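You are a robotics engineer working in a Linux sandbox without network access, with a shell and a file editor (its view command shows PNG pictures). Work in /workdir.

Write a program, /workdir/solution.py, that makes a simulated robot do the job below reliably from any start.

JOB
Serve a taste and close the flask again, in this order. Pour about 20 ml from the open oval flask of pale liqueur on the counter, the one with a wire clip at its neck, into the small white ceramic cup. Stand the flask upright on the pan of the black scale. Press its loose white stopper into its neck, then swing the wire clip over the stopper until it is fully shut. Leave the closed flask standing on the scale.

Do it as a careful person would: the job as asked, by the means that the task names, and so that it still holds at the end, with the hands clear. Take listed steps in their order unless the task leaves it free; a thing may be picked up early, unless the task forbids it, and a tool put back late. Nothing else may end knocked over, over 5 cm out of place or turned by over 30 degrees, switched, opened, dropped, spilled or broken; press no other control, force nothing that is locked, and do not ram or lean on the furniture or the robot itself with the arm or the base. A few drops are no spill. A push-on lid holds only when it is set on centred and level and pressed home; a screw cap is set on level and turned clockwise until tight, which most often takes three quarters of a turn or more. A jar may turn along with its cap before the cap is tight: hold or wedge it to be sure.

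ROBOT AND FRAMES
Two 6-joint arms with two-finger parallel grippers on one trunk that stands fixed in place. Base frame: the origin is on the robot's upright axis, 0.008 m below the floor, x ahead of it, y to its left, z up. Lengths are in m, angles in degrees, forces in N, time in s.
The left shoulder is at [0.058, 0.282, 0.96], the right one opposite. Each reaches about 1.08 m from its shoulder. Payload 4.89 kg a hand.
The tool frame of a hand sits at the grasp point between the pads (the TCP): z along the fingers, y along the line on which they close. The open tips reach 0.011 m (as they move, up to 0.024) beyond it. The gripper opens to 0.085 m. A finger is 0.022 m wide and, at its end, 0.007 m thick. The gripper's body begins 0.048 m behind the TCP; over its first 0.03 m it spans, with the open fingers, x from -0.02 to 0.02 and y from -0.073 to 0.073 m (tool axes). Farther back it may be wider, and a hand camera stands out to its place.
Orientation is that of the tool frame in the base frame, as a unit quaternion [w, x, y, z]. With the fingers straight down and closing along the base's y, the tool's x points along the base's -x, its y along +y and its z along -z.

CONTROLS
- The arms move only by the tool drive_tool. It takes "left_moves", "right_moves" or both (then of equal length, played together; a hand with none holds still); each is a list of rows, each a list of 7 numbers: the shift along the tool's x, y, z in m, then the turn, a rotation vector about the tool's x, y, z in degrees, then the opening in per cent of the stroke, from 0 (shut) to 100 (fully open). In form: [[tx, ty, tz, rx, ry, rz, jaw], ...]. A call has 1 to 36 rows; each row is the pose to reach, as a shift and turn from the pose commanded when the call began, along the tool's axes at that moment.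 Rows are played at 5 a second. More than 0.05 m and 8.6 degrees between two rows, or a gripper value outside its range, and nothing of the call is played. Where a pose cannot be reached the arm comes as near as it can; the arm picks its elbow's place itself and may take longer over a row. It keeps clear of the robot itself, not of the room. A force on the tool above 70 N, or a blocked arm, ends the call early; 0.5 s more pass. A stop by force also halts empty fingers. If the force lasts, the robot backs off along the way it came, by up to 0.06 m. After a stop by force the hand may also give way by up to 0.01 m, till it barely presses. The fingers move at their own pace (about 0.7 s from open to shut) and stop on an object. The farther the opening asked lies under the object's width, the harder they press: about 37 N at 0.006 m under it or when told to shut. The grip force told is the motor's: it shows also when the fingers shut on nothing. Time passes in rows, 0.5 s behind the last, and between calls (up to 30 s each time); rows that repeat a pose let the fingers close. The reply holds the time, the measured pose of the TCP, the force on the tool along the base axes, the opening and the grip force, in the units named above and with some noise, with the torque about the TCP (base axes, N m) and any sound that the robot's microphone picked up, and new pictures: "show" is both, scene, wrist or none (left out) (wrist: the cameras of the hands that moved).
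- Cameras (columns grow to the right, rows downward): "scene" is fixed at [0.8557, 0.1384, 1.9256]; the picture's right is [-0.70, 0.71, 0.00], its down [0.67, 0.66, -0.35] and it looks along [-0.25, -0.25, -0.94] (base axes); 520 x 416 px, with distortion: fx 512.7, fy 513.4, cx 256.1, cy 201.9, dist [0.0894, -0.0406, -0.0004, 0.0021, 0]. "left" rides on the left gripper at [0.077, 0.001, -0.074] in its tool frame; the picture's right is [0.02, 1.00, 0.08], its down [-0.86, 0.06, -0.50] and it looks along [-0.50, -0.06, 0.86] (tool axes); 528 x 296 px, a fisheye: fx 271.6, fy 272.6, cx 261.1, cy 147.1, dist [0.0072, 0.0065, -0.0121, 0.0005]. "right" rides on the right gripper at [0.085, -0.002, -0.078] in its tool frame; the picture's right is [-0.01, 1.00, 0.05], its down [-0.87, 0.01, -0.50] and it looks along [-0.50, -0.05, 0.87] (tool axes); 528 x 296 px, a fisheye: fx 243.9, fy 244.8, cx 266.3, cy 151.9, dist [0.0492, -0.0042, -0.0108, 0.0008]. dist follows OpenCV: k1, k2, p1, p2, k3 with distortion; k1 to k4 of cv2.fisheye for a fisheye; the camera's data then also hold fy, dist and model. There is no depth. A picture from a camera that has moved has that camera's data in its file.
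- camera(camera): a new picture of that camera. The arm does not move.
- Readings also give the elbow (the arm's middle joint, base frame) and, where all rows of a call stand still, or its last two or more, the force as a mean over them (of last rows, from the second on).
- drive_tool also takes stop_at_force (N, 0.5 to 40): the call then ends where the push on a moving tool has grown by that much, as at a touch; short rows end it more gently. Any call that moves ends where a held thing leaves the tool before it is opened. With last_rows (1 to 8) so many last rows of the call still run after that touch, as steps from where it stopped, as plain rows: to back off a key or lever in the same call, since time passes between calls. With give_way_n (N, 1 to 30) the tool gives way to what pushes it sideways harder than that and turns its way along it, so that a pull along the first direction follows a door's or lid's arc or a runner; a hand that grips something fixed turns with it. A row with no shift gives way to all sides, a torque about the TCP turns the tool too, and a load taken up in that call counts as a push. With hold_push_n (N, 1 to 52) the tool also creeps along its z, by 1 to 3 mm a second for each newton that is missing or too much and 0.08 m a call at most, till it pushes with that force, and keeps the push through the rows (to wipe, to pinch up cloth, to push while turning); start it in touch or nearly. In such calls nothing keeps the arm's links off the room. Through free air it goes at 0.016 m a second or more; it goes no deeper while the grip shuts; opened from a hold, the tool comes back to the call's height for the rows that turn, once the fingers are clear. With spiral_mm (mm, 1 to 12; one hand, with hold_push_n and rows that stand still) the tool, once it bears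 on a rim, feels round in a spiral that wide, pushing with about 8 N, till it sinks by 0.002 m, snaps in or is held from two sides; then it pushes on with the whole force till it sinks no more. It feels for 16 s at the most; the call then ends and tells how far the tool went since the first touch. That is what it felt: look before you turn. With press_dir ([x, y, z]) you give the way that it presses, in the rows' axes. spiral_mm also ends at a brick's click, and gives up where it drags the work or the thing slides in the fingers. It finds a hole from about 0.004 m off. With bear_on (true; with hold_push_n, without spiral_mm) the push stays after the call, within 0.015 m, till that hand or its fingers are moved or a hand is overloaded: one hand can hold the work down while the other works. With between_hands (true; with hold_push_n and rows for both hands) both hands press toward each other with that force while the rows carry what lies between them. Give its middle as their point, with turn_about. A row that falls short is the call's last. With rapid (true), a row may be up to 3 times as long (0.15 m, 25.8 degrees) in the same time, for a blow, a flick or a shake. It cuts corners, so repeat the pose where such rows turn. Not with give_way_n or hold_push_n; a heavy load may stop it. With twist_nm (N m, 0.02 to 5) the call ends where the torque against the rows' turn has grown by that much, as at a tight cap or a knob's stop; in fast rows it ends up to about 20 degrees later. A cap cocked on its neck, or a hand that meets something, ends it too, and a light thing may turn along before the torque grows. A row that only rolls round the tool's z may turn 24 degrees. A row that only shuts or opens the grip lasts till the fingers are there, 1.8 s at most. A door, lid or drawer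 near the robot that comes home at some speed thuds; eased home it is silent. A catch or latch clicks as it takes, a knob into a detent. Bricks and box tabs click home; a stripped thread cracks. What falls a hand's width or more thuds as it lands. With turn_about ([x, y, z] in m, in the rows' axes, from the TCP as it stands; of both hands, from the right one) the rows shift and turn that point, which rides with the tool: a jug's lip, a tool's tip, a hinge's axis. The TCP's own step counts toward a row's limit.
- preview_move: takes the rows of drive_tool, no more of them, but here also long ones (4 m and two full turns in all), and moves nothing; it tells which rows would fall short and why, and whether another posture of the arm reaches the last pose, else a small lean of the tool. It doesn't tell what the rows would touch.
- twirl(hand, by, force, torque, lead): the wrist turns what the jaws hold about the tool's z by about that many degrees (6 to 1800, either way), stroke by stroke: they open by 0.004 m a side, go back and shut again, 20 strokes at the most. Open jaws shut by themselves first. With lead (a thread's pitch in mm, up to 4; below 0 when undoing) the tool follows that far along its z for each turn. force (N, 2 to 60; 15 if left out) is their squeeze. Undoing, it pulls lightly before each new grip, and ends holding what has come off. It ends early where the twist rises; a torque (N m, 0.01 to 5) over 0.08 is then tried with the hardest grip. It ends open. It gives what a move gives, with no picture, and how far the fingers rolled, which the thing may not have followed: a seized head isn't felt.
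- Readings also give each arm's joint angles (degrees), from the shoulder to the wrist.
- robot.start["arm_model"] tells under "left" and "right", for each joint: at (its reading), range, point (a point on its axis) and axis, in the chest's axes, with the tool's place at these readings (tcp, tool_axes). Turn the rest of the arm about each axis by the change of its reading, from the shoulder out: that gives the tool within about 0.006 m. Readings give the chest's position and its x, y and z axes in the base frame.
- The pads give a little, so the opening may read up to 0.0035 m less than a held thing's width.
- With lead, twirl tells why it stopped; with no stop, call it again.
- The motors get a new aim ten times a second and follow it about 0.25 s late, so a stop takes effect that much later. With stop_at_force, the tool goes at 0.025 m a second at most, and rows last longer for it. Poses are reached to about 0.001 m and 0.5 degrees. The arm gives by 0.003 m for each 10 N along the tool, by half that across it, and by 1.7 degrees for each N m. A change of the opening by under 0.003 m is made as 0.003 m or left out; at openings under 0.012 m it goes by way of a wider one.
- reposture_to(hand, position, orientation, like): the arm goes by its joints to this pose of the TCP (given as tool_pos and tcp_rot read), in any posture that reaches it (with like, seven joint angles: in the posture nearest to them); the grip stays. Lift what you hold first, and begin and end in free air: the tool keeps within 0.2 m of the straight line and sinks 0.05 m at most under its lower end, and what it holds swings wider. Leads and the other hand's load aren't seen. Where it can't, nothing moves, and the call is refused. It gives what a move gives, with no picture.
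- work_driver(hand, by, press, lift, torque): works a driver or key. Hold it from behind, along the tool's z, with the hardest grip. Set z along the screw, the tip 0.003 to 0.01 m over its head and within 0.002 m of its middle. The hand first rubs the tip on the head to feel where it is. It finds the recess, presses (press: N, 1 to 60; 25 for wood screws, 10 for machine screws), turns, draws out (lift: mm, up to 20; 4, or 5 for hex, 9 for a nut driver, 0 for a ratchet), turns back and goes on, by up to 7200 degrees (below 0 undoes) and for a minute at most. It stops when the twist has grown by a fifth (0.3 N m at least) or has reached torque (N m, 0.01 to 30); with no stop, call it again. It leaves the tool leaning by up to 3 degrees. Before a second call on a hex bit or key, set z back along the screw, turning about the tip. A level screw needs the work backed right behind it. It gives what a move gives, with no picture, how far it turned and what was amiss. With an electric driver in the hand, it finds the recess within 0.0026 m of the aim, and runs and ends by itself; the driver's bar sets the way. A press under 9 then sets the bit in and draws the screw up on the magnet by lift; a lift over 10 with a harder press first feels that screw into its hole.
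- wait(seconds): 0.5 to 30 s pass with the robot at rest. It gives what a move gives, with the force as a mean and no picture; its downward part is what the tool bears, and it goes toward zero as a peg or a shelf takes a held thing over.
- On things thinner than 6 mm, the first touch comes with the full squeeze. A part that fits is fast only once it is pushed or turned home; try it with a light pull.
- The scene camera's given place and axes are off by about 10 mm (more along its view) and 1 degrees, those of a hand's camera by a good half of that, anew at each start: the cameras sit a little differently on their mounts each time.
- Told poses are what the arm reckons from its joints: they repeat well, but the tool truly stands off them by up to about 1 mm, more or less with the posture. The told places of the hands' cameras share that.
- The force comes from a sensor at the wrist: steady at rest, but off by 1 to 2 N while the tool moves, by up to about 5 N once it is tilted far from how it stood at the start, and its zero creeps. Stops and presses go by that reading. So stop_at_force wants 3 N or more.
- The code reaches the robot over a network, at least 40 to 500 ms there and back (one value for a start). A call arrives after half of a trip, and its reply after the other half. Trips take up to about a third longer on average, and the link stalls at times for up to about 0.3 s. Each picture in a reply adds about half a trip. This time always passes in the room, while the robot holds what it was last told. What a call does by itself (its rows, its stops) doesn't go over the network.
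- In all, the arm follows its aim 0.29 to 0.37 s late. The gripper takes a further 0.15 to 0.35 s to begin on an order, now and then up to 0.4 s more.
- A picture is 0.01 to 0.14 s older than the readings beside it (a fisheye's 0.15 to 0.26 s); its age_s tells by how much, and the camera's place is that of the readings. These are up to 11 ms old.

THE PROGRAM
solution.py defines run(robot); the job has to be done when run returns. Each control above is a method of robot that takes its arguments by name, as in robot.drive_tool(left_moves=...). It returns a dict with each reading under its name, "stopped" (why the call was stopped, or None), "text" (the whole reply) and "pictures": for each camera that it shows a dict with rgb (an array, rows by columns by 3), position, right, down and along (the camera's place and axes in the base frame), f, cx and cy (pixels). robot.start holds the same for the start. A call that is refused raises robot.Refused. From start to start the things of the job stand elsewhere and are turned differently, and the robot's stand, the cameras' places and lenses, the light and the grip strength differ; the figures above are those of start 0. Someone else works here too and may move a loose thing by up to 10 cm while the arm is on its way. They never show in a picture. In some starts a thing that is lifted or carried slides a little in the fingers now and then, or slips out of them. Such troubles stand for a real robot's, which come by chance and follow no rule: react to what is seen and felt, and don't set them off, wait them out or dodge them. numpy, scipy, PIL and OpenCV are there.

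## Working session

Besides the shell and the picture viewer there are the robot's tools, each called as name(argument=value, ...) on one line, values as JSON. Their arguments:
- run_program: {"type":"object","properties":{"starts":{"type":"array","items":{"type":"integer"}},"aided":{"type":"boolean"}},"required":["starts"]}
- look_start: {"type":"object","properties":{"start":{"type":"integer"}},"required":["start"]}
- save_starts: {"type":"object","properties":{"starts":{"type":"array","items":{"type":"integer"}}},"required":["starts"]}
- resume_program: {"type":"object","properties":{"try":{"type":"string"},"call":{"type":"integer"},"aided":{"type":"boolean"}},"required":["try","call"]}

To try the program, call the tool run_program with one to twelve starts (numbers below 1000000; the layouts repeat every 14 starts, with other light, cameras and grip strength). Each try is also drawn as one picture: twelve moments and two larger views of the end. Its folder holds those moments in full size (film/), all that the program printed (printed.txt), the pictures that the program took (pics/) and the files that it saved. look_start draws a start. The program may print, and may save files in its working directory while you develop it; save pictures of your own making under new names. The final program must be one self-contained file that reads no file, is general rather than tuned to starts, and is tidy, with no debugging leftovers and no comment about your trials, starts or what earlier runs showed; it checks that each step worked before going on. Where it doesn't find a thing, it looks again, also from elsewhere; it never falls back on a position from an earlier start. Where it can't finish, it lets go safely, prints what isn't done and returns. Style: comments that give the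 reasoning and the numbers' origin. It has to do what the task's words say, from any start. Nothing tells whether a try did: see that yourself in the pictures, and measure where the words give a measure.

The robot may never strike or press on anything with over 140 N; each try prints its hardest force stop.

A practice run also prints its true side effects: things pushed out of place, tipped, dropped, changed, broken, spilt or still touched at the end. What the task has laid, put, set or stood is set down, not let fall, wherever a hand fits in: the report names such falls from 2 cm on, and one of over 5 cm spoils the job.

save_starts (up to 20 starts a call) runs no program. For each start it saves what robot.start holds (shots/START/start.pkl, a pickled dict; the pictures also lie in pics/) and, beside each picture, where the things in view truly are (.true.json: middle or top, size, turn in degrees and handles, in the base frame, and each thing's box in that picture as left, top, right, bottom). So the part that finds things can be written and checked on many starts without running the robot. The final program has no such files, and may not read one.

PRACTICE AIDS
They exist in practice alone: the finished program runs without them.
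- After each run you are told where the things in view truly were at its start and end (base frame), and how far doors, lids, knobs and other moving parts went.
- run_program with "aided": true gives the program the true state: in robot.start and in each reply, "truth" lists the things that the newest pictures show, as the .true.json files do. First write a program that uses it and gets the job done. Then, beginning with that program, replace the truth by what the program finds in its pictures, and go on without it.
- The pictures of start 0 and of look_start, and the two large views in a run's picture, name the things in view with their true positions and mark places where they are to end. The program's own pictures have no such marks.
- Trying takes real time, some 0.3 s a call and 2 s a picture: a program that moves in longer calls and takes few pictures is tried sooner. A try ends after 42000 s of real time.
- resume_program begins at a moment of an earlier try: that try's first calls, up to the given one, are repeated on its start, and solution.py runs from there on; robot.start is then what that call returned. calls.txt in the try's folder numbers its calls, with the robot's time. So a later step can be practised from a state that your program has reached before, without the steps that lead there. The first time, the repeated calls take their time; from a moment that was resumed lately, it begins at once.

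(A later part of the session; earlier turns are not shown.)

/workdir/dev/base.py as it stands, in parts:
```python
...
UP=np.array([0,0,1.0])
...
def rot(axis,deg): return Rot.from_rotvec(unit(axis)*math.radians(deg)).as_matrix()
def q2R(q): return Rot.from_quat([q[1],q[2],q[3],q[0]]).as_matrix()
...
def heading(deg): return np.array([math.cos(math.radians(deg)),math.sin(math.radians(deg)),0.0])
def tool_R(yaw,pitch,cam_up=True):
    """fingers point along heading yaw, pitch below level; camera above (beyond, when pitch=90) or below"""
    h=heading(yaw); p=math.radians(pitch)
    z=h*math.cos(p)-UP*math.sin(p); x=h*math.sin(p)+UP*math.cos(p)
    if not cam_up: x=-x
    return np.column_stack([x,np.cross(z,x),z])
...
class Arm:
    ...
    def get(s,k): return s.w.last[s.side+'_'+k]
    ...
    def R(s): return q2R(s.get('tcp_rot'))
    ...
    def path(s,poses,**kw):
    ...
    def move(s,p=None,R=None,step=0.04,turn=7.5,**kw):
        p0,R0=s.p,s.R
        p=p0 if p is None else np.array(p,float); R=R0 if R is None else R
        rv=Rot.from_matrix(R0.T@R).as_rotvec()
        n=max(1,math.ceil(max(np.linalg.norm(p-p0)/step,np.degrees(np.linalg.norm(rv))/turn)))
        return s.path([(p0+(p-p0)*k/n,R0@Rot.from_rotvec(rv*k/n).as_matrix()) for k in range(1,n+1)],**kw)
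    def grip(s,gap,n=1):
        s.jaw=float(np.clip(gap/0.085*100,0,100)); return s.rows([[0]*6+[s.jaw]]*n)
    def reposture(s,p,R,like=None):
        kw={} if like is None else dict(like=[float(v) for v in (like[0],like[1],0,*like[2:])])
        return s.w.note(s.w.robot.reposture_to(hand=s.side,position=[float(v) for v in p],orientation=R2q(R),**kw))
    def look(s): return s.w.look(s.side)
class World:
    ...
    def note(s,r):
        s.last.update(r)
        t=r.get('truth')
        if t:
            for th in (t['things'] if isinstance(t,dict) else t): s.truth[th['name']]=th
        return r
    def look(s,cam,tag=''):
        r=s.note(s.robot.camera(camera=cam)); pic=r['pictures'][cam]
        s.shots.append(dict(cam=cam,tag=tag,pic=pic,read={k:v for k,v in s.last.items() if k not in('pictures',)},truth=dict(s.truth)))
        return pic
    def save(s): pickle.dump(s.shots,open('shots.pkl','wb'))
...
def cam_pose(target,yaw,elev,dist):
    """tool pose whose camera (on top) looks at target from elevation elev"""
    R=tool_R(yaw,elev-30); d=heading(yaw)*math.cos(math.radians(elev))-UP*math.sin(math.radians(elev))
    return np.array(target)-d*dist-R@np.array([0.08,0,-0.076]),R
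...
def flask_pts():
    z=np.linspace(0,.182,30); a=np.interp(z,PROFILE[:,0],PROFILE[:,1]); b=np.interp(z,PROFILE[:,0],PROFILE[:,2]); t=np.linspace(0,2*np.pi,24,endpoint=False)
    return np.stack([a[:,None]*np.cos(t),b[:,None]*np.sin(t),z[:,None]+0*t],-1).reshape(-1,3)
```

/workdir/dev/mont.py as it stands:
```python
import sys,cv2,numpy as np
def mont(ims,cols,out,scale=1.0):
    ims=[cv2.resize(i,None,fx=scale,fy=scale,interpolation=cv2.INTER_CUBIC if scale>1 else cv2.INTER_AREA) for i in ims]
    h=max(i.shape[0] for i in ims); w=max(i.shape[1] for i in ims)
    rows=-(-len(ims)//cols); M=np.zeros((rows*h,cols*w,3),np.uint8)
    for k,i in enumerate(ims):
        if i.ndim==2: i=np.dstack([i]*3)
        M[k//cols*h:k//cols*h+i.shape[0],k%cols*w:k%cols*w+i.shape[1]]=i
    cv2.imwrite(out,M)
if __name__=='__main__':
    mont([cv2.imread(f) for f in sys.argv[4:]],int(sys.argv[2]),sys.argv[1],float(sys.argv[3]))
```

run_program(starts=[0], aided=true)

```text
start 0: the program crashed; ended at 107 s after 79 calls; force stops 0; side effects: stock clip tipped; used cup tipped; used cup was pushed out of place; stock clip is still touched; picture: runs/005_start0/film.png
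truly, at the start (base frame, m): large clip top flask middle [0.786, 0.139, 0.949], turned 13.0 degrees; ceramic tasting cup middle [0.643, 0.173, 0.887], turned -179.0 degrees; kitchen scale pan top [0.863, -0.131, 0.876], turned -88.0 degrees; wire clip middle [0.792, 0.114, 1.016], turned to 85.0 degrees (shut 0.0, open 85.0)
truly, at the end (base frame, m): large clip top flask middle [0.749, -0.105, 0.948], turned -67.0 degrees; ceramic tasting cup middle [0.835, -0.094, 0.898], turned 147.0 degrees; kitchen scale pan top [0.863, -0.131, 0.876], turned -88.0 degrees; wire clip middle [0.79, -0.106, 1.008], turned to 85.0 degrees (shut 0.0, open 85.0); kitchen scale tare button middle [0.761, -0.19, 0.877], slid to -0.0 (shut 0.0, open 0.002); kitchen scale middle [0.845, -0.132, 0.867], turned -88.0 degrees; bottle stopper middle [0.789, 0.075, 0.867], turned -105.0 degrees; funnel middle [0.916, -0.333, 0.921], turned -2.0 degrees; certificate card middle [0.964, 0.113, 0.858], its own corners [[0.92, 0.173, 0.858], [0.933, 0.046, 0.858], [1.008, 0.054, 0.858], [0.995, 0.181, 0.858]], 100% lying open; second top base unit drawer middle [0.858, -0.345, 0.743], slid to 0.0 (shut 0.0, open 0.475); ink pad middle [1.104, -0.013, 0.866], turned -73.0 degrees; screw cap middle [0.996, -0.469, 1.018], turned -122.0 degrees; top base unit drawer middle [0.84, 0.204, 0.743], slid to 0.0 (shut 0.0, open 0.475); empty refill bottle middle [0.996, -0.469, 0.941], turned -122.0 degrees; measuring jug middle [1.099, -0.375, 0.931], turned 115.0 degrees; certificate card middle [0.939, 0.253, 0.858], its own corners [[0.906, 0.319, 0.858], [0.897, 0.192, 0.858], [0.973, 0.187, 0.858], [0.982, 0.313, 0.858]], 100% lying open
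truly, parts that move: wire clip turns from 0 (shut) to 85 (open) degrees: 85 at the start, 85 to 85 on the way, 85 at the end; kitchen scale tare button slides from 0 (shut) to 2 (open) mm: -0 at the start, -0 to -0 on the way, -0 at the end; top base unit drawer slides from 0 (shut) to 475 (open) mm: 0 at the start, 0 to 0 on the way, 0 at the end; second base unit drawer slides from 0 (shut) to 475 (open) mm: 0 at the start, 0 to 0 on the way, 0 at the end; second top base unit drawer slides from 0 (shut) to 475 (open) mm: 0 at the start, 0 to 0 on the way, 0 at the end; second second base unit drawer slides from 0 (shut) to 475 (open) mm: 0 at the start, 0 to 0 on the way, 0 at the end
[-33.8 -16.2 109.9 -40.7 -45.7 -34.3]
0.0475
[ -2.2  41.5  61.  -30.7 -46.7 -32.7] [ 0.7959 -0.1485  1.    ]
[ 0.842 -0.092  0.934]
gap 0.0332 36.6 [3.1, 2.1, 0.9]
[ 15.3  59.7  28.2 -29.1 -48.7 -18.8]
[ 14.9  77.5   2.8 -63.1 -35.8   2.9]
74 55.1 [ 14.8  78.5   1.2 -64.4 -34.9   4.1] 48 85.0 []
76 59.5 [ 14.8  78.6   1.2 -65.2 -34.7   4.9] 50 85.0 []
78 63.7 [ 14.7  78.7   1.2 -65.3 -34.3   5.6] 51 85.0 []
80 67.9 [ 14.7  77.7   3.3 -64.3 -33.9   5.7] 51 85.0 []
81 72.1 [ 14.7  78.8   1.2 -65.8 -33.8   5.9] 52 85.0 []
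82 76.2 [ 14.6  78.9   1.2 -65.5 -33.4   6.3] 52 85.0 []
83 80.5 [ 14.6  78.9   1.2 -65.9 -33.3   6.6] 53 85.0 []
84 84.7 [ 14.6  78.9   1.2 -65.9 -33.3   6.6] 53 85.0 []
85 89.1 [ 14.6  78.9   1.2 -65.9 -33.3   6.6] 53 85.0 []
86 93.3 [ 14.6  78.9   1.2 -66.  -33.3   6.9] 53 85.0 []
87 97.3 [ 14.6  78.9   1.2 -66.  -33.3   6.9] 53 85.0 []
88 101.3 [ 14.6  78.9   1.2 -66.  -33.3   6.9] 53 85.0 []
89 105.3 [ 14.5  78.8   1.6 -65.8 -32.9   7. ] 54 85.0 []
Traceback (most recent call last):
  File "solution.py", line 134, in run
    L.move(*pose(t),turn=1); r=w.note(robot.wait(seconds=2)); w.look('right',t); w.look('scene',t)
    ~~~~~~^^^^^^^^^^^^^^^^^
  File "solution.py", line 69, in move
    return s.path([(p0+(p-p0)*k/n,R0@Rot.from_rotvec(rv*k/n).as_matrix()) for k in range(1,n+1)],**kw)
           ~~~~~~^^^^^^^^^^^^^^^^^^^^^^^^^^^^^^^^^^^^^^^^^^^^^^^^^^^^^^^^^^^^^^^^^^^^^^^^^^^^^^^^^^^^^
  File "solution.py", line 61, in path
    r=s.rows(rows,**kw)
  File "solution.py", line 54, in rows
    return s.w.note(s.w.robot.drive_tool(**{s.side+'_moves':[[float(v) for v in r] for r in rows]},**kw))
                    ~~~~~~~~~~~~~~~~~~~~^^^^^^^^^^^^^^^^^^^^^^^^^^^^^^^^^^^^^^^^^^^^^^^^^^^^^^^^^^^^^^^^
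Refused: row 1 steps farther than a row can; nothing moved
```

```bash
cd /workdir; cat >> dev/base.py <<'EOF'
def ik(side,p,R,flip):
    sg=1 if side=='right' else -1
    S=np.array([0.06,-0.42*sg,0.96]); z=R[:,2]; W=p-0.242*z; d=W-S; r=math.hypot(d[0],d[1])
    if r<0.2: return None
    phi=math.atan2(d[1],d[0])-math.asin(sg*0.134/r)
    u=np.array([math.cos(phi),math.sin(phi),0]); n=np.array([-u[1],u[0],0])
    e=np.cross(n,z); s5=np.linalg.norm(e); e=e/s5*(1 if flip else -1)
    a,b=(d-0.1*e)@u,(d-0.1*e)[2]; c=(a*a+b*b-.425**2-.392**2)/(2*.425*.392)
    if abs(c)>1: return None
    q3=math.acos(c); q2=math.atan2(a,b)-math.atan2(.392*math.sin(q3),.425+.392*c)
    q4=q2+q3+math.pi/2-math.atan2(e@u,e[2]); q5=math.acos(sg*z@n)*(-1 if flip else 1)
    q6=sg*math.atan2(np.cross(-e,R[:,0])@z,-e@R[:,0])
    q=np.degrees([sg*phi,q2,q3,q4,q5,q6]); q[3]=(q[3]+76)%360-76
    return q
EOF
python3 - <<'EOF'
import sys,pickle; sys.path.insert(0,'dev')
from base import *
S=pickle.load(open('runs/005_start0/shots.pkl','rb'))+pickle.load(open('runs/003_start0/shots.pkl','rb'))
for s in S[:2]+S[-4:-1]:
  for side in ['left','right']:
    r=s['read']; q=np.array(r[side+'_joint angles'])[[0,1,3,4,5,6]]
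    print(side,q,ik(side,np.array(r[side+'_tool_pos']),q2R(r[side+'_tcp_rot']),q[4]<0))
# pour options for start 0, cup on the scale
cup=np.array([0.82,-0.09,0.934]); 
for side in ['left','right']:
 for al in [10,20]:
  for ph in [90,75]:
   for hy in range(-90,91,15):
    Rg=tool_R(hy,al); tdir=heading(hy+ph); out=[]
    for t,h in [(0,0.2),(45,0.1),(75,0.03),(95,0.01)]:
        M=rot(np.cross(UP,tdir),t); q=ik(side,cup+UP*h-M@(UP*0.107+tdir*0.01),M@Rg,True); out.append(q)
    if all(q is not None and q[3]>-62 and q[3]<200 and q[2]>15 for q in out): print(side,al,ph,hy,np.round(out[-1]))
EOF
```

```text
left [ 30.5  21.5  75.4 -23.1 -90.4   0.3] [ 30.4279  21.4714  75.562  -22.9324 -90.2599   0.1505]
right [ -2.2  41.5  61.  -30.7 -46.7 -32.7] [ -2.2409  41.5719  60.8887 -30.7162 -46.6677 -32.7712]
left [ 14.9  77.5   2.8 -63.1 -35.8   2.9] [ 14.898   77.1002   3.5171 -62.6478 -35.7372   2.9247]
right [ -2.2  41.5  60.9 -30.7 -46.7 -32.7] [ -2.2306  41.6068  60.8418 -30.7215 -46.6753 -32.7614]
left [  2.7  18.6 115.9  44.6 -70.7   0.1] [  2.6128  18.637  115.9427  44.6124 -70.5969   0.17  ]
right [27.5 -5.9 75.5 69.5 89.9 27.5] [27.564  -5.8985 75.4345 69.5361 90.     27.564 ]
left [-12.   25.  102.2  27.6 -31.5  -8.5] [-12.0052  24.9377 102.3217  27.7564 -31.5768  -8.3557]
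right [27.5 -5.9 75.4 69.5 90.  27.5] [27.564  -5.8985 75.4345 69.5361 90.     27.564 ]
left [ -6.5  27.4  91.7  20.7 -36.4  -6.5] [ -6.4498  27.3812  91.5778  20.4872 -36.4407  -6.5755]
right [27.5 -5.9 75.4 69.5 90.  27.6] [27.54   -5.9179 75.4516 69.5338 90.     27.54  ]
left 10 90 -75 [ 14.  51.  64.  28. -19.  97.]
left 10 90 -60 [ 18.  48.  71.  30. -38.  96.]
left 10 90 -45 [ 24.  47.  72.  30. -59.  95.]
left 10 90 -30 [ 29.  49.  68.  28. -79.  95.]
left 10 90 -15 [ 34.  55.  57.  23. -99.  95.]
left 10 90 0 [  38.   64.   40.   14. -118.   94.]
left 10 75 -60 [ 14.  62.  37. -30. -22.  61.]
left 10 75 -45 [ 18.  52.  55.  -6. -39.  80.]
left 10 75 -30 [ 24.  49.  59.   2. -58.  89.]
left 10 75 -15 [ 29.  51.  56.   2. -78.  95.]
left 10 75 0 [ 34.  57.  44.  -3. -97.  99.]
left 20 90 -60 [ 16.  51.  64.  29. -27.  98.]
left 20 90 -45 [ 21.  49.  68.  30. -46.  96.]
left 20 90 -30 [ 26.  50.  67.  29. -66.  95.]
left 20 90 -15 [ 31.  53.  61.  26. -86.  95.]
left 20 90 0 [  35.   59.   49.   20. -105.   94.]
left 20 75 -45 [ 17.  59.  43. -16. -28.  75.]
left 20 75 -30 [ 21.  52.  54.  -1. -45.  88.]
left 20 75 -15 [ 25.  52.  55.   3. -64.  94.]
left 20 75 0 [ 30.  55.  49.   1. -84.  99.]
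right 10 90 -30 [  25.   45.   76.   33. -155.  -97.]
right 10 90 -15 [  20.   40.   85.   36. -135.  -96.]
right 10 90 0 [  14.   37.   90.   38. -114.  -95.]
right 10 90 15 [  7.  37.  90.  38. -92. -95.]
right 10 90 30 [  2.  40.  86.  37. -72. -95.]
right 10 90 45 [ -2.  44.  77.  33. -53. -94.]
right 10 90 60 [ -3.  51.  64.  27. -36. -94.]
right 10 90 75 [ -4.  61.  45.  18. -21. -93.]
right 10 75 -15 [  25.   51.   58.  -13. -153.  -69.]
right 10 75 0 [  20.   42.   73.    5. -135.  -84.]
right 10 75 15 [  14.   37.   80.   12. -115.  -91.]
right 10 75 30 [  8.  37.  81.  14. -95. -97.]
right 10 75 45 [   3.   39.   76.   12.  -75. -102.]
right 10 75 60 [  -1.   45.   66.    5.  -57. -107.]
right 10 75 75 [  -3.   54.   49.   -8.  -41. -114.]
right 20 90 -30 [  26.   49.   68.   35. -166. -102.]
right 20 90 -15 [  23.   44.   78.   35. -147.  -97.]
right 20 90 0 [  17.   41.   85.   38. -127.  -96.]
right 20 90 15 [  12.   39.   88.   38. -106.  -95.]
right 20 90 30 [  6.  40.  86.  38. -86. -95.]
right 20 90 45 [  2.  43.  80.  35. -67. -94.]
right 20 90 60 [ -1.  48.  71.  31. -49. -93.]
right 20 75 -15 [  26.   62.   38.  -35. -163.  -55.]
right 20 75 0 [  22.   48.   63.   -2. -147.  -80.]
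right 20 75 15 [  18.   42.   74.   10. -128.  -90.]
right 20 75 30 [  12.   39.   78.   14. -108.  -96.]
right 20 75 45 [   7.   39.   77.   14.  -89. -100.]
right 20 75 60 [   3.   43.   71.   11.  -70. -105.]
```

```bash
cd /workdir; cat > dev/e3.py <<'EOF'
def run(robot):
    w=World(robot); L=w.L; Rt=w.Rt
    f=w.truth['large clip top flask']; c=np.array(f['centre']); yaw=f['yaw']-180; z0=f['foot_top_z'][0]
    cup=np.array(w.truth['ceramic tasting cup']['centre']); pan=np.array(w.truth['kitchen scale pan']['top'])
    try:
        R=tool_R(0,30); p=np.array([0.55,0.3,1.15])
        L.reposture(p,R,like=ik('left',p,R,True))
        R=tool_R(20,30); p=np.array([0.55,-0.35,1.15])
        Rt.reposture(p,R,like=ik('right',p,R,True)); print(Rt.q)
        R=tool_R(-30,30); g=np.array([cup[0],cup[1],z0+0.04])
        L.move(g-R[:,2]*0.1,R); L.move(g,R,step=0.02); L.grip(0.055); L.grip(0.044,3); print(L.get('finger_gap'))
        spot=pan+np.array([-0.03,0.03,0])
        L.move(g+UP*0.22,R); L.move(spot+UP*0.24,R); L.move(spot+UP*0.1,R); L.move(spot+UP*0.0405,R,step=0.01); L.grip(0.085,3); L.move(L.p+UP*0.22,R)
        L.move([0.68,0.25,1.15],R)
        Rt.move(*cam_pose(spot+UP*0.058,30,62,0.22)); print(Rt.q,Rt.p); Rt.look(); w.look('scene')
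        cup=np.array(w.truth['ceramic tasting cup']['centre']); cup[2]=pan[2]+0.058; print(cup)
        c=np.array(w.truth['large clip top flask']['centre'])
        R=tool_R(yaw,15); g=np.array([c[0],c[1],z0+0.075])
        L.move(g-R[:,2]*0.10,R); L.move(g,R,step=0.02); L.move(g,R)
        r=L.grip(0.04); r=L.grip(0.0,3); print('gap',L.get('finger_gap'),L.get('grip_force'),L.get('force'))
        L.move(g+UP*0.1,R,step=0.01)
        Rg=R
        tdir=heading(yaw-90); axis=np.cross(UP,tdir)
        lip=np.array([c[0],c[1],z0+0.182])+tdir*0.010; lipT=Rg.T@(lip-g)
        P=(flask_pts()@rot(UP,yaw).T+[c[0],c[1],z0]-lip)
        Y=rot(UP,-yaw-35)
        def pose(t):
            M=Y@rot(axis,t); o=cup-Y@tdir*0.007; Q=P@M.T+o
            floor=np.where(np.hypot(*(Q-cup)[:,:2].T)<0.035,cup[2]+0.006,pan[2]+0.01)
            h=max((floor-Q[:,2]).max(),(70-t)/70*0.17+0.03 if t<70 else 0)
            R=M@Rg; return o+UP*h-R@lipT,R
        L.move(*pose(0),step=0.02,turn=4); print(L.q)
        L.path([pose(t) for t in np.arange(2.5,71,2.5)]); print(L.q)
        Rt.look(); w.look('scene')
        for t in [74,76,78,80,81,82,83,84,85,86,87,88,89,90,91,92,93,94]:
            L.move(*pose(t),turn=1); w.look('right',t); r=w.note(robot.wait(seconds=3)); w.look('right',t)
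            print(t,r['time_s'],L.q,w.truth['large clip top flask']['tilt'],w.truth['wire clip']['now'],[l for l in r['text'].split('\n') if 'sound' in l])
        print(w.truth['ceramic tasting cup'])
        L.path([pose(t) for t in np.arange(90,-1,-2.5)])
        Rt.look(); w.look('scene')
    finally: w.save()
EOF
cat dev/base.py dev/e3.py > solution.py
```

```text
(no output)
```

run_program(starts=[5], aided=true)

```text
start 5: the program ran to its end; ended at 151 s after 102 calls; force stops 0; side effects: spilled 17 ml or g; used cup was pushed out of place; stock clip is still touched; something was spilt; picture: runs/006_start5/film.png
truly, at the start (base frame, m): large clip top flask middle [0.746, 0.111, 0.948], turned 113.0 degrees; ceramic tasting cup middle [0.712, 0.303, 0.886], turned 45.0 degrees; kitchen scale pan top [0.886, -0.159, 0.875], turned -70.0 degrees; wire clip middle [0.77, 0.121, 1.015], turned to 85.0 degrees (shut 0.0, open 85.0)
truly, at the end (base frame, m): large clip top flask middle [0.865, -0.116, 1.042], turned 145.0 degrees; ceramic tasting cup middle [0.855, -0.129, 0.904], turned 45.0 degrees; kitchen scale pan top [0.886, -0.159, 0.875], turned -70.0 degrees; wire clip middle [0.88, -0.095, 1.109], turned to 85.0 degrees (shut 0.0, open 85.0); kitchen scale tare button middle [0.807, -0.246, 0.876], slid to -0.0 (shut 0.0, open 0.002); kitchen scale middle [0.869, -0.165, 0.866], turned -70.0 degrees; bottle stopper middle [0.864, 0.011, 0.866], turned -109.0 degrees; certificate card middle [0.965, 0.077, 0.857], its own corners [[0.918, 0.135, 0.857], [0.937, 0.009, 0.857], [1.012, 0.02, 0.857], [0.994, 0.146, 0.857]], 100% lying open; ink pad middle [1.117, 0.001, 0.865], turned -110.0 degrees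; measuring jug middle [1.132, -0.285, 0.929], turned 65.0 degrees; funnel middle [0.996, -0.401, 0.919], turned -12.0 degrees; second top base unit drawer middle [0.879, -0.386, 0.742], slid to 0.0 (shut 0.0, open 0.475); certificate card middle [0.935, 0.215, 0.857], its own corners [[0.898, 0.28, 0.857], [0.895, 0.153, 0.857], [0.971, 0.151, 0.857], [0.974, 0.278, 0.857]], 100% lying open; screw cap middle [0.95, -0.524, 1.017], turned -104.0 degrees; top base unit drawer middle [0.837, 0.163, 0.742], slid to 0.0 (shut 0.0, open 0.475); empty refill bottle middle [0.95, -0.524, 0.939], turned -104.0 degrees
truly, parts that move: wire clip turns from 0 (shut) to 85 (open) degrees: 85 at the start, 85 to 85 on the way, 85 at the end; kitchen scale tare button slides from 0 (shut) to 2 (open) mm: -0 at the start, -0 to -0 on the way, -0 at the end; top base unit drawer slides from 0 (shut) to 475 (open) mm: 0 at the start, 0 to 0 on the way, 0 at the end; second base unit drawer slides from 0 (shut) to 475 (open) mm: 0 at the start, 0 to 0 on the way, 0 at the end; second top base unit drawer slides from 0 (shut) to 475 (open) mm: 0 at the start, 0 to 0 on the way, 0 at the end; second second base unit drawer slides from 0 (shut) to 475 (open) mm: 0 at the start, 0 to 0 on the way, 0 at the end
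[-27.4  -8.8 103.6 -35.7 -50.5 -28.7]
0.0476
[  1.4  32.4  70.9 -22.1 -66.1 -15.8] [ 0.7859 -0.1697  1.0197]
[ 0.855 -0.129  0.933]
gap 0.0332 36.5 [0.5, 1.1, -0.6]
[ 22.6  56.4  35.1 -13.8 -77.8  -3.2]
[ 19.9  58.7  51.6  15.4 -89.  -71. ]
74 59.0 [ 19.9  58.3  52.   16.1 -89.3 -74.4] 74 85.0 []
76 64.3 [ 19.9  58.2  51.7  16.  -89.5 -76.5] 76 85.0 []
78 69.5 [ 19.9  57.9  52.7  17.8 -89.5 -78.3] 78 85.0 []
80 74.6 [ 19.9  57.8  52.8  18.  -89.7 -80.7] 80 85.0 []
81 79.3 [ 19.9  57.7  52.7  17.9 -89.7 -81.3] 81 85.0 []
82 84.2 [ 19.9  57.7  52.9  18.7 -89.7 -82.4] 82 85.0 []
83 88.9 [ 19.9  57.6  53.   18.8 -89.8 -83.1] 83 85.0 []
84 93.8 [ 19.9  57.4  53.5  19.4 -89.8 -84.2] 84 85.0 []
85 98.8 [ 20.1  57.3  53.2  19.2 -90.4 -85.5] 85 85.0 []
86 103.4 [ 19.8  57.2  53.6  19.8 -89.6 -85.8] 86 85.0 []
87 108.3 [ 20.1  57.2  53.6  20.  -90.4 -87.2] 87 85.0 []
88 113.0 [ 19.9  57.   53.6  20.  -89.7 -87.9] 88 85.0 []
89 117.9 [ 20.1  57.   53.7  20.5 -90.4 -89.1] 89 85.0 []
90 122.6 [ 19.9  56.8  54.3  21.3 -89.7 -90. ] 90 85.0 []
91 127.5 [ 20.   56.8  53.9  20.9 -89.8 -90.8] 91 85.0 []
92 132.4 [ 20.1  56.7  54.2  21.3 -90.3 -92.2] 92 85.0 []
93 137.1 [ 20.1  56.5  54.5  21.8 -90.3 -93.1] 93 85.0 []
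94 141.8 [ 20.2  56.6  54.2  21.7 -90.3 -93.8] 94 85.0 []
{'name': 'ceramic tasting cup', 'centre': [0.855, -0.129, 0.904], 'size': [0.05, 0.049, 0.058], 'yaw': 45.0, 'tilt': 0, 'foot_top_z': [0.875, 0.933]}
```

```bash
cd /workdir; python3 - <<'EOF'
import sys,glob,cv2,pickle; sys.path.insert(0,'dev')
from mont import mont
S=pickle.load(open('runs/006_start5/shots.pkl','rb'))
mont([s['pic']['rgb'][...,::-1] for s in S[:4]+S[-2:]],3,'pics/b.png',1)
ims=[]
for s in S[9:-2]:
    im=s['pic']['rgb'][70:230,170:460,::-1].copy(); cv2.putText(im,str(s['tag']),(3,15),0,0.5,(0,0,255),1); ims.append(im)
mont(ims[1:],6,'pics/a.png',1.1)
EOF
```

```text
(no output)
```

View /workdir/pics/a.png

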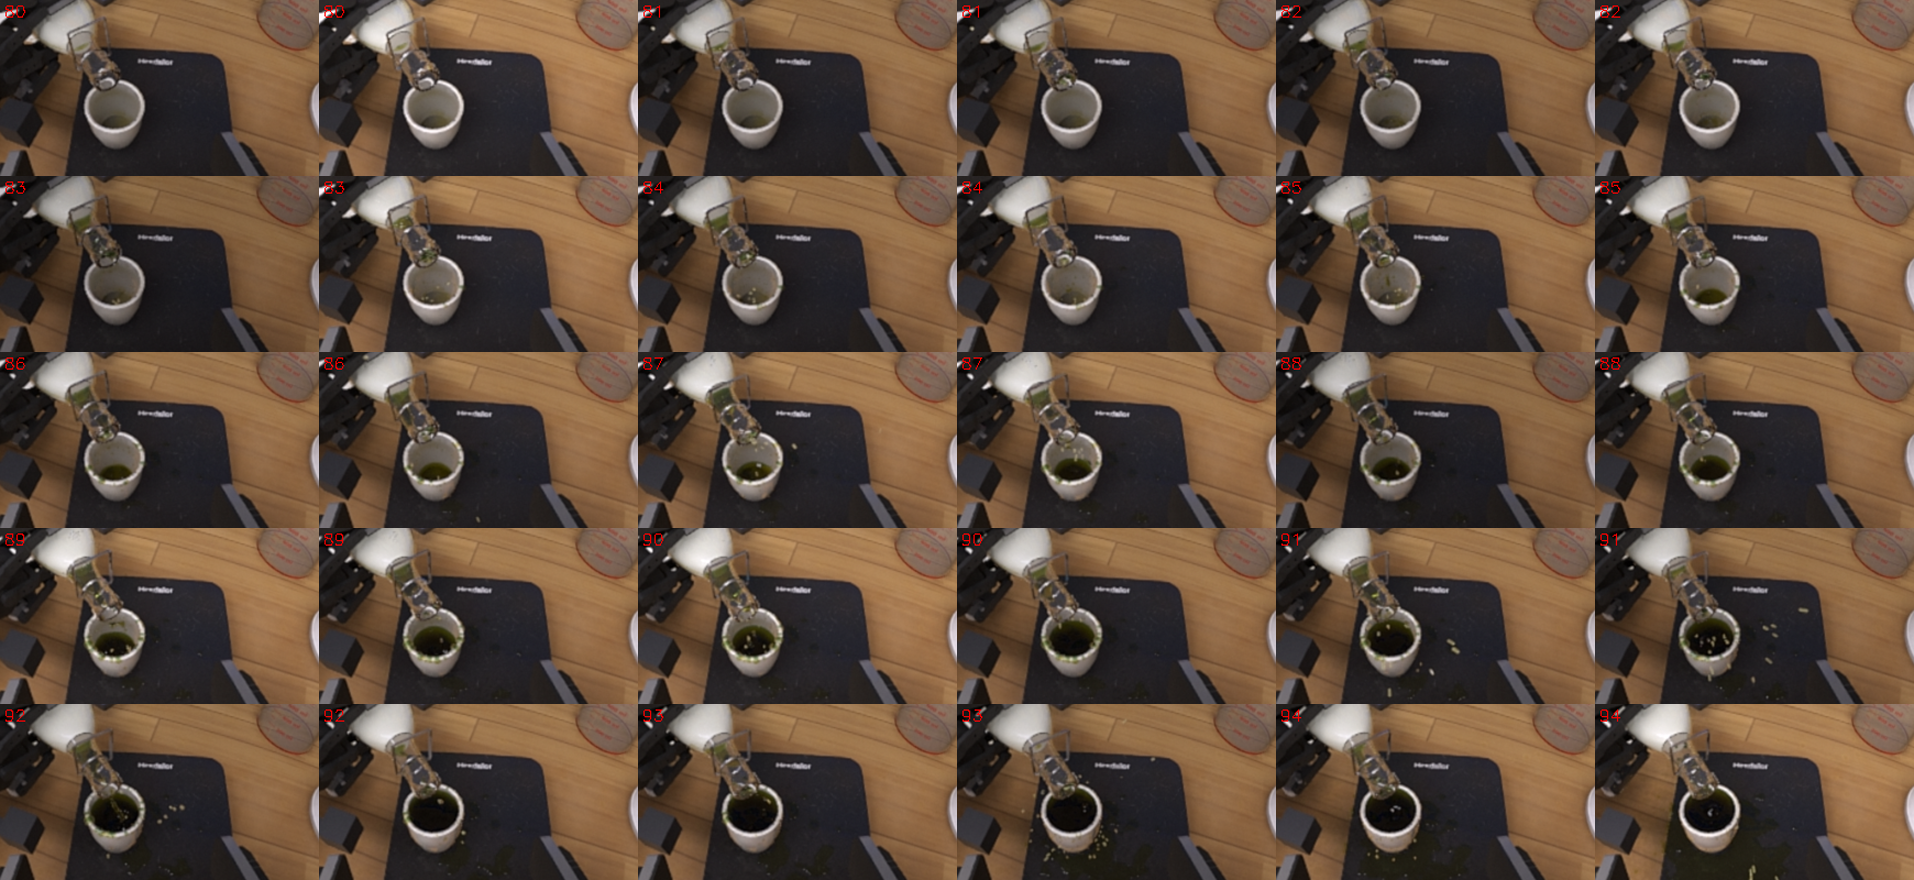

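View /workdir/pics/b.png

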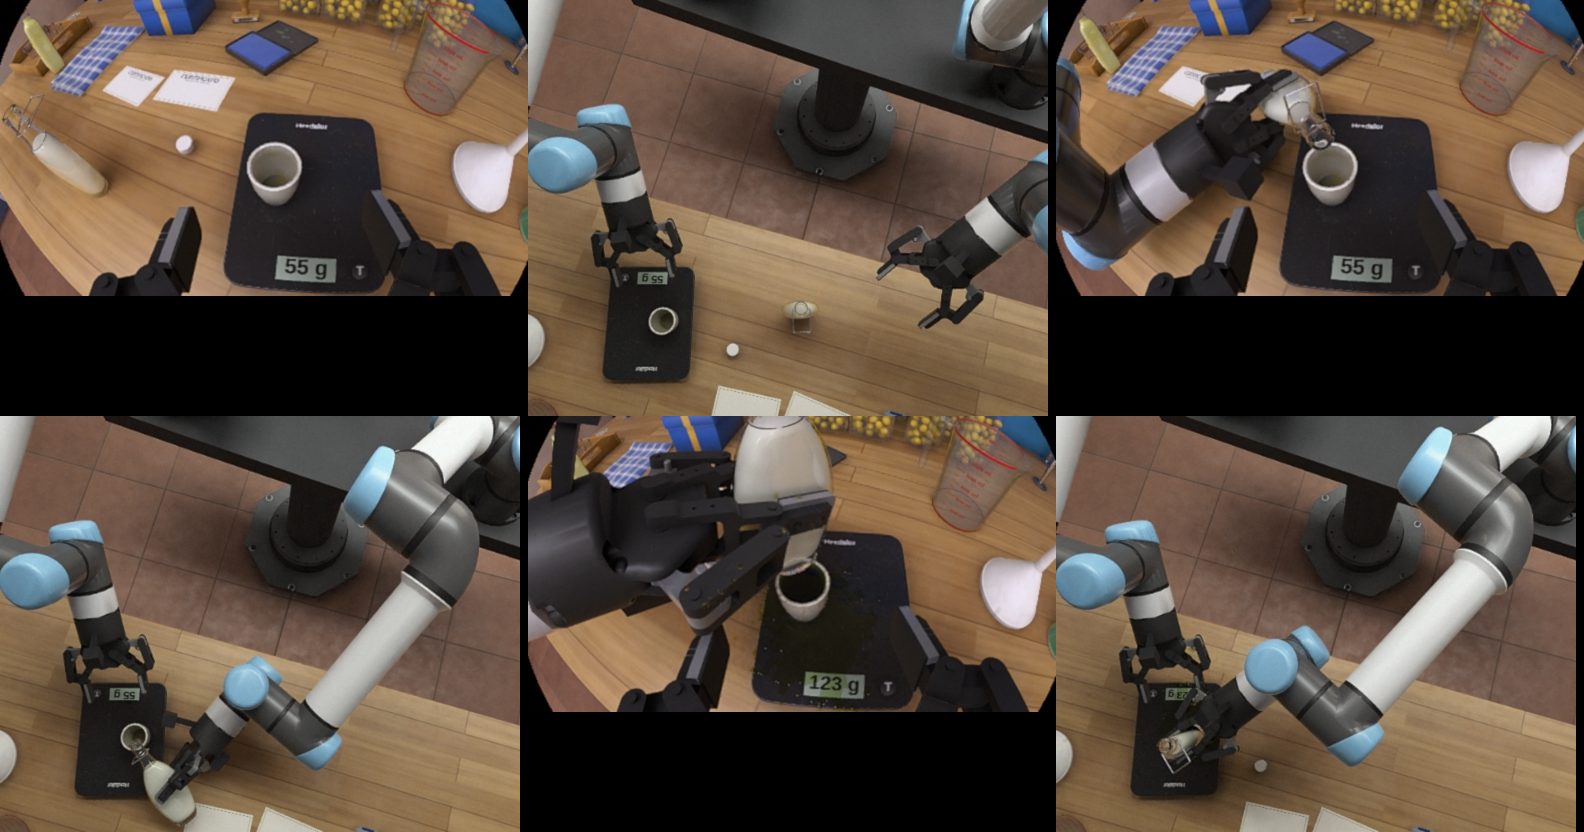

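```bash
cd /workdir; python3 - <<'EOF'
import sys,glob,cv2,pickle,numpy as np; sys.path.insert(0,'dev')
from mont import mont
S=pickle.load(open('runs/006_start5/shots.pkl','rb'))
ims=[]
for s in S[10:-8]:
    b=s['pic']['rgb'][...,::-1]
    im=cv2.resize(b[130:210,234:314],None,fx=3,fy=3,interpolation=cv2.INTER_CUBIC); im[-30:,:66]=b[253:283,272:338]; cv2.putText(im,str(s['tag']),(3,15),0,0.5,(0,0,255),1); ims.append(im)
mont(ims,8,'pics/a.png',1)
EOF
```

```text
(no output)
```

View /workdir/pics/a.png

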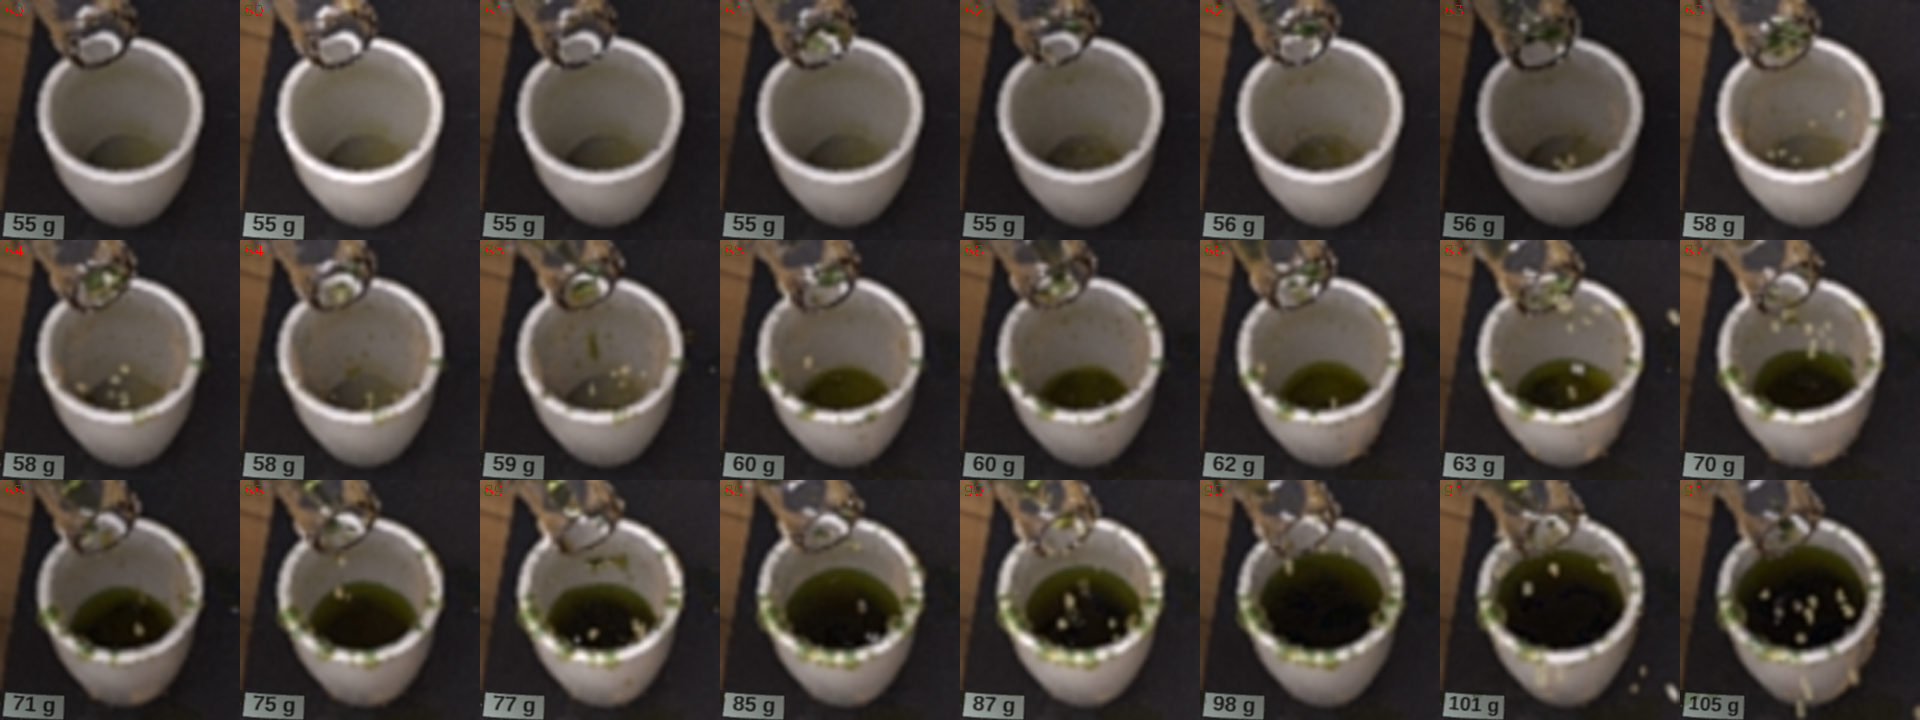

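```bash
cd /workdir; python3 - <<'EOF'
import sys,pickle; sys.path.insert(0,'dev')
from base import *
for name,p in [('stopper',[0.789,0.075,0.878]),('neck',[0.845,-0.115,1.075])]:
  for flip in (True,False):
    for pt in (30,45,60,75,90):
        ok=[]
        for y in range(-60,181,10):
            q=ik('right',np.array(p),tool_R(y,pt),flip)
            if q is not None and q[2]>15 and -62<q[3]<260 and abs(q[5])<172 and 12<abs(q[4])<165: ok.append(y)
        print(name,flip,pt,ok)
EOF
cat > dev/e4.py <<'EOF'
def run(robot):
    w=World(robot); L=w.L; Rt=w.Rt
    f=w.truth['large clip top flask']; c=np.array(f['centre']); yaw=f['yaw']; z0=f['foot_top_z'][0]
    pan=np.array(w.truth['kitchen scale pan']['top'])
    try:
        R=tool_R(0,30); p=np.array([0.55,0.3,1.15])
        L.reposture(p,R,like=ik('left',p,R,True))
        R=tool_R(50,60); p=np.array([0.6,-0.3,1.15])
        Rt.reposture(p,R,like=ik('right',p,R,False)); print(Rt.q)
        R=tool_R(yaw,15); g=np.array([c[0],c[1],z0+0.08])
        L.move(g-R[:,2]*0.10,R); L.move(g,R,step=0.02); L.move(g,R)
        r=L.grip(0.04); r=L.grip(0.0,3)
        L.move(g+UP*0.05,R,step=0.01)
        R=tool_R(-40,15); spot=np.array([0.845,-0.115,pan[2]])
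        L.move(spot+UP*0.11,R,step=0.03,turn=5); L.move(spot+UP*0.087,R,step=0.01); print(L.get('force'))
        r=L.move(spot+UP*0.07,R,step=0.002,stop_at_force=4); print(L.p,L.get('force'))
        L.grip(0.05,3); w.look('scene'); print(w.truth['large clip top flask'])
        R=tool_R(-40,0); L.move(spot+UP*0.09,R,step=0.005,turn=3); L.grip(0,3); L.look(); print(w.truth['large clip top flask'],L.get('force'),L.get('finger_gap'))
        s=np.array([0.789,0.075,z0])
        L.grip(0.085,3); L.move(L.p-R[:,2]*0.08); L.move([0.62,0.25,1.0],R)
        L.move(s+UP*0.035-heading(-70)*0.09,tool_R(-70,5)); L.look()
        R=tool_R(50,60)
        Rt.move([0.65,-0.05,1.15],R); Rt.grip(0.05); Rt.move(s+UP*0.03-R[:,2]*0.08,R); Rt.look(); print(w.truth['bottle stopper'])
        Rt.move(s+UP*0.035-heading(50)*0.005,R,step=0.01); Rt.grip(0.03,3); Rt.look(); L.look()
        Rt.move(Rt.p-UP*0.03,R,step=0.002,stop_at_force=4); print('touch',Rt.p-s,Rt.get('force'),Rt.get('finger_gap')); L.look()
        Rt.move(Rt.p+UP*0.004,R); Rt.grip(0,3); print(Rt.p-s,Rt.get('finger_gap')); Rt.look(); L.look()
        Rt.move(Rt.p+UP*0.07,R); Rt.look(); L.look(); print(w.truth['bottle stopper'],Rt.p)
    finally: w.save()
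EOF
cat dev/base.py dev/e4.py > solution.py
```

```text
stopper True 30 [-10, 0, 10, 20, 30, 40, 50, 60, 70]
stopper True 45 [10, 20, 30, 40, 50]
stopper True 60 []
stopper True 75 []
stopper True 90 []
stopper False 30 [-50, -40, -30, -20, -10, 0, 10, 40, 50, 60, 70, 80, 90, 100, 110, 120]
stopper False 45 [-60, -50, -40, -30, -20, -10, 0, 10, 40, 50, 60, 70, 80, 90, 100, 110, 120]
stopper False 60 [-60, -50, -40, -30, -20, -10, 0, 10, 40, 50, 60, 70, 80, 90, 100, 110, 120, 130]
stopper False 75 [-60, -50, -40, -30, -20, -10, 0, 10, 40, 50, 60, 70, 80, 90, 100, 110, 120, 130, 140]
stopper False 90 [-60, -50, -40, -30, -20, -10, 0, 10, 40, 50, 60, 70, 80, 90, 100, 110, 120, 130, 140, 150, 160, 170, 180]
neck True 30 [-10, 0, 10, 20, 30, 40, 50]
neck True 45 []
neck True 60 []
neck True 75 []
neck True 90 []
neck False 30 [-60, -50, -40, -30, -20, -10, 0, 30, 40, 50, 60, 70, 80, 90, 100]
neck False 45 [-60, -50, -40, -30, -20, -10, 0, 30, 40, 50, 60, 70, 80, 90, 100]
neck False 60 [-60, -50, -40, -30, -20, -10, 0, 20, 30, 40, 50, 60, 70, 80, 90, 100]
neck False 75 [-60, -50, -40, -30, -20, -10, 0, 20, 30, 40, 50, 60, 70, 80, 90, 100]
neck False 90 []
```

run_program(starts=[0], aided=true)

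```text
start 0: the program ran to its end; ended at 54 s after 38 calls; force stops 1, the hardest at 87 N; side effects: stock clip/cap is still touched; picture: runs/007_start0/film.png
truly, at the start (base frame, m): large clip top flask middle [0.786, 0.139, 0.949], turned 13.0 degrees; ceramic tasting cup middle [0.643, 0.173, 0.887], turned -179.0 degrees; kitchen scale pan top [0.863, -0.131, 0.876], turned -88.0 degrees; wire clip middle [0.792, 0.114, 1.016], turned to 85.0 degrees (shut 0.0, open 85.0)
truly, at the end (base frame, m): large clip top flask middle [0.845, -0.117, 0.967], turned -41.0 degrees; ceramic tasting cup middle [0.643, 0.169, 0.887], turned -178.0 degrees; kitchen scale pan top [0.863, -0.131, 0.876], turned -88.0 degrees; wire clip middle [0.828, -0.136, 1.034], turned to 85.0 degrees (shut 0.0, open 85.0); bottle stopper middle [0.789, 0.075, 0.937], turned -105.0 degrees; certificate card middle [0.964, 0.113, 0.858], its own corners [[0.92, 0.173, 0.858], [0.933, 0.046, 0.858], [1.008, 0.054, 0.858], [0.995, 0.181, 0.858]], 100% lying open; kitchen scale middle [0.845, -0.132, 0.867], turned -88.0 degrees; certificate card middle [0.939, 0.253, 0.858], its own corners [[0.906, 0.319, 0.858], [0.897, 0.192, 0.858], [0.973, 0.187, 0.858], [0.982, 0.313, 0.858]], 100% lying open; kitchen scale tare button middle [0.761, -0.19, 0.877], slid to -0.0 (shut 0.0, open 0.002); ink pad middle [1.104, -0.013, 0.866], turned -73.0 degrees; rubber stamp middle [1.114, 0.124, 0.897], turned -84.0 degrees; tea towel middle [0.992, 0.466, 0.861], its own corners [[0.866, 0.547, 0.859], [0.864, 0.541, 0.861], [0.874, 0.541, 0.862], [0.875, 0.544, 0.864]], 27% lying open; funnel middle [0.916, -0.333, 0.921], turned -2.0 degrees; limoncello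 tasting bottle middle [0.85, 0.613, 0.969], turned -89.0 degrees; box lid middle [1.182, 0.284, 0.955], turned -118.0 degrees
truly, parts that move: wire clip turns from 0 (shut) to 85 (open) degrees: 85 at the start, 85 to 85 on the way, 85 at the end; kitchen scale tare button slides from 0 (shut) to 2 (open) mm: -0 at the start, -0 to -0 on the way, -0 at the end; top base unit drawer slides from 0 (shut) to 475 (open) mm: 0 at the start, 0 to 0 on the way, 0 at the end; second base unit drawer slides from 0 (shut) to 475 (open) mm: 0 at the start, 0 to 0 on the way, 0 at the end; second top base unit drawer slides from 0 (shut) to 475 (open) mm: 0 at the start, 0 to 0 on the way, 0 at the end
[-13.4  -5.7 102.7 111.4  63.5 119.9]
[2.7, -0.1, 2.2]
STOP left stopped in row 5 (left hand): the force on the tool changed by as much as was asked; the commanded pose now lies on the row's line, as far along as the tool got
[ 0.8456 -0.1147  0.9589] [2.2, -0.5, 5.2]
{'name': 'large clip top flask', 'centre': [0.846, -0.116, 0.967], 'size': [0.071, 0.034, 0.182], 'yaw': -40.0, 'tilt': 0, 'foot_top_z': [0.876, 1.058]}
{'name': 'large clip top flask', 'centre': [0.845, -0.117, 0.967], 'size': [0.071, 0.034, 0.182], 'yaw': -41.0, 'tilt': 0, 'foot_top_z': [0.876, 1.058]} [2.9, 0.1, 4.4] 0.0332
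STOP left stopped in row 5 (left hand): the force on the tool passed its limit at 87 N (the readings are from after the stop); the commanded pose is now the measured one
{'name': 'bottle stopper', 'centre': [0.789, 0.075, 0.867], 'size': [0.024, 0.024, 0.017], 'yaw': -105.0, 'tilt': 0, 'foot_top_z': [0.858, 0.875]}
STOP right stopped in row 8 (right hand): the force on the tool changed by as much as was asked; the commanded pose now lies on the row's line, as far along as the tool got
touch [-0.0031 -0.0044  0.0256] [-0.7, 2.1, 0.8] 0.0305
[-0.0032 -0.0043  0.0298] 0.0235
{'name': 'bottle stopper', 'centre': [0.789, 0.075, 0.937], 'size': [0.024, 0.024, 0.017], 'yaw': -105.0, 'tilt': 0, 'foot_top_z': [0.928, 0.946]} [0.7859 0.0705 0.9578]
```

```bash
cd /workdir; python3 - <<'EOF'
import sys,glob,cv2,pickle; sys.path.insert(0,'dev')
from mont import mont
S=pickle.load(open('runs/007_start0/shots.pkl','rb'))
mont([s['pic']['rgb'][-296:,:,::-1] for s in S[:5]+S[6:8]+S[9:]],3,'pics/a.png',1.2)
for s in S[1:4]: print(s['read']['left_tool_pos'],s['read']['left_joint angles'])
EOF
```

```text
[0.8448, -0.1148, 0.9662] [21.5, 52.2, 0.0, 60.9, 23.1, -71.9, -0.1]
[0.7154, 0.1868, 0.9279] [-12.0, 36.3, 0.0, 95.5, 28.8, -17.6, -12.3]
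[0.7158, 0.1868, 0.9279] [-12.0, 36.2, 0.0, 95.6, 29.1, -17.7, -12.1]
```

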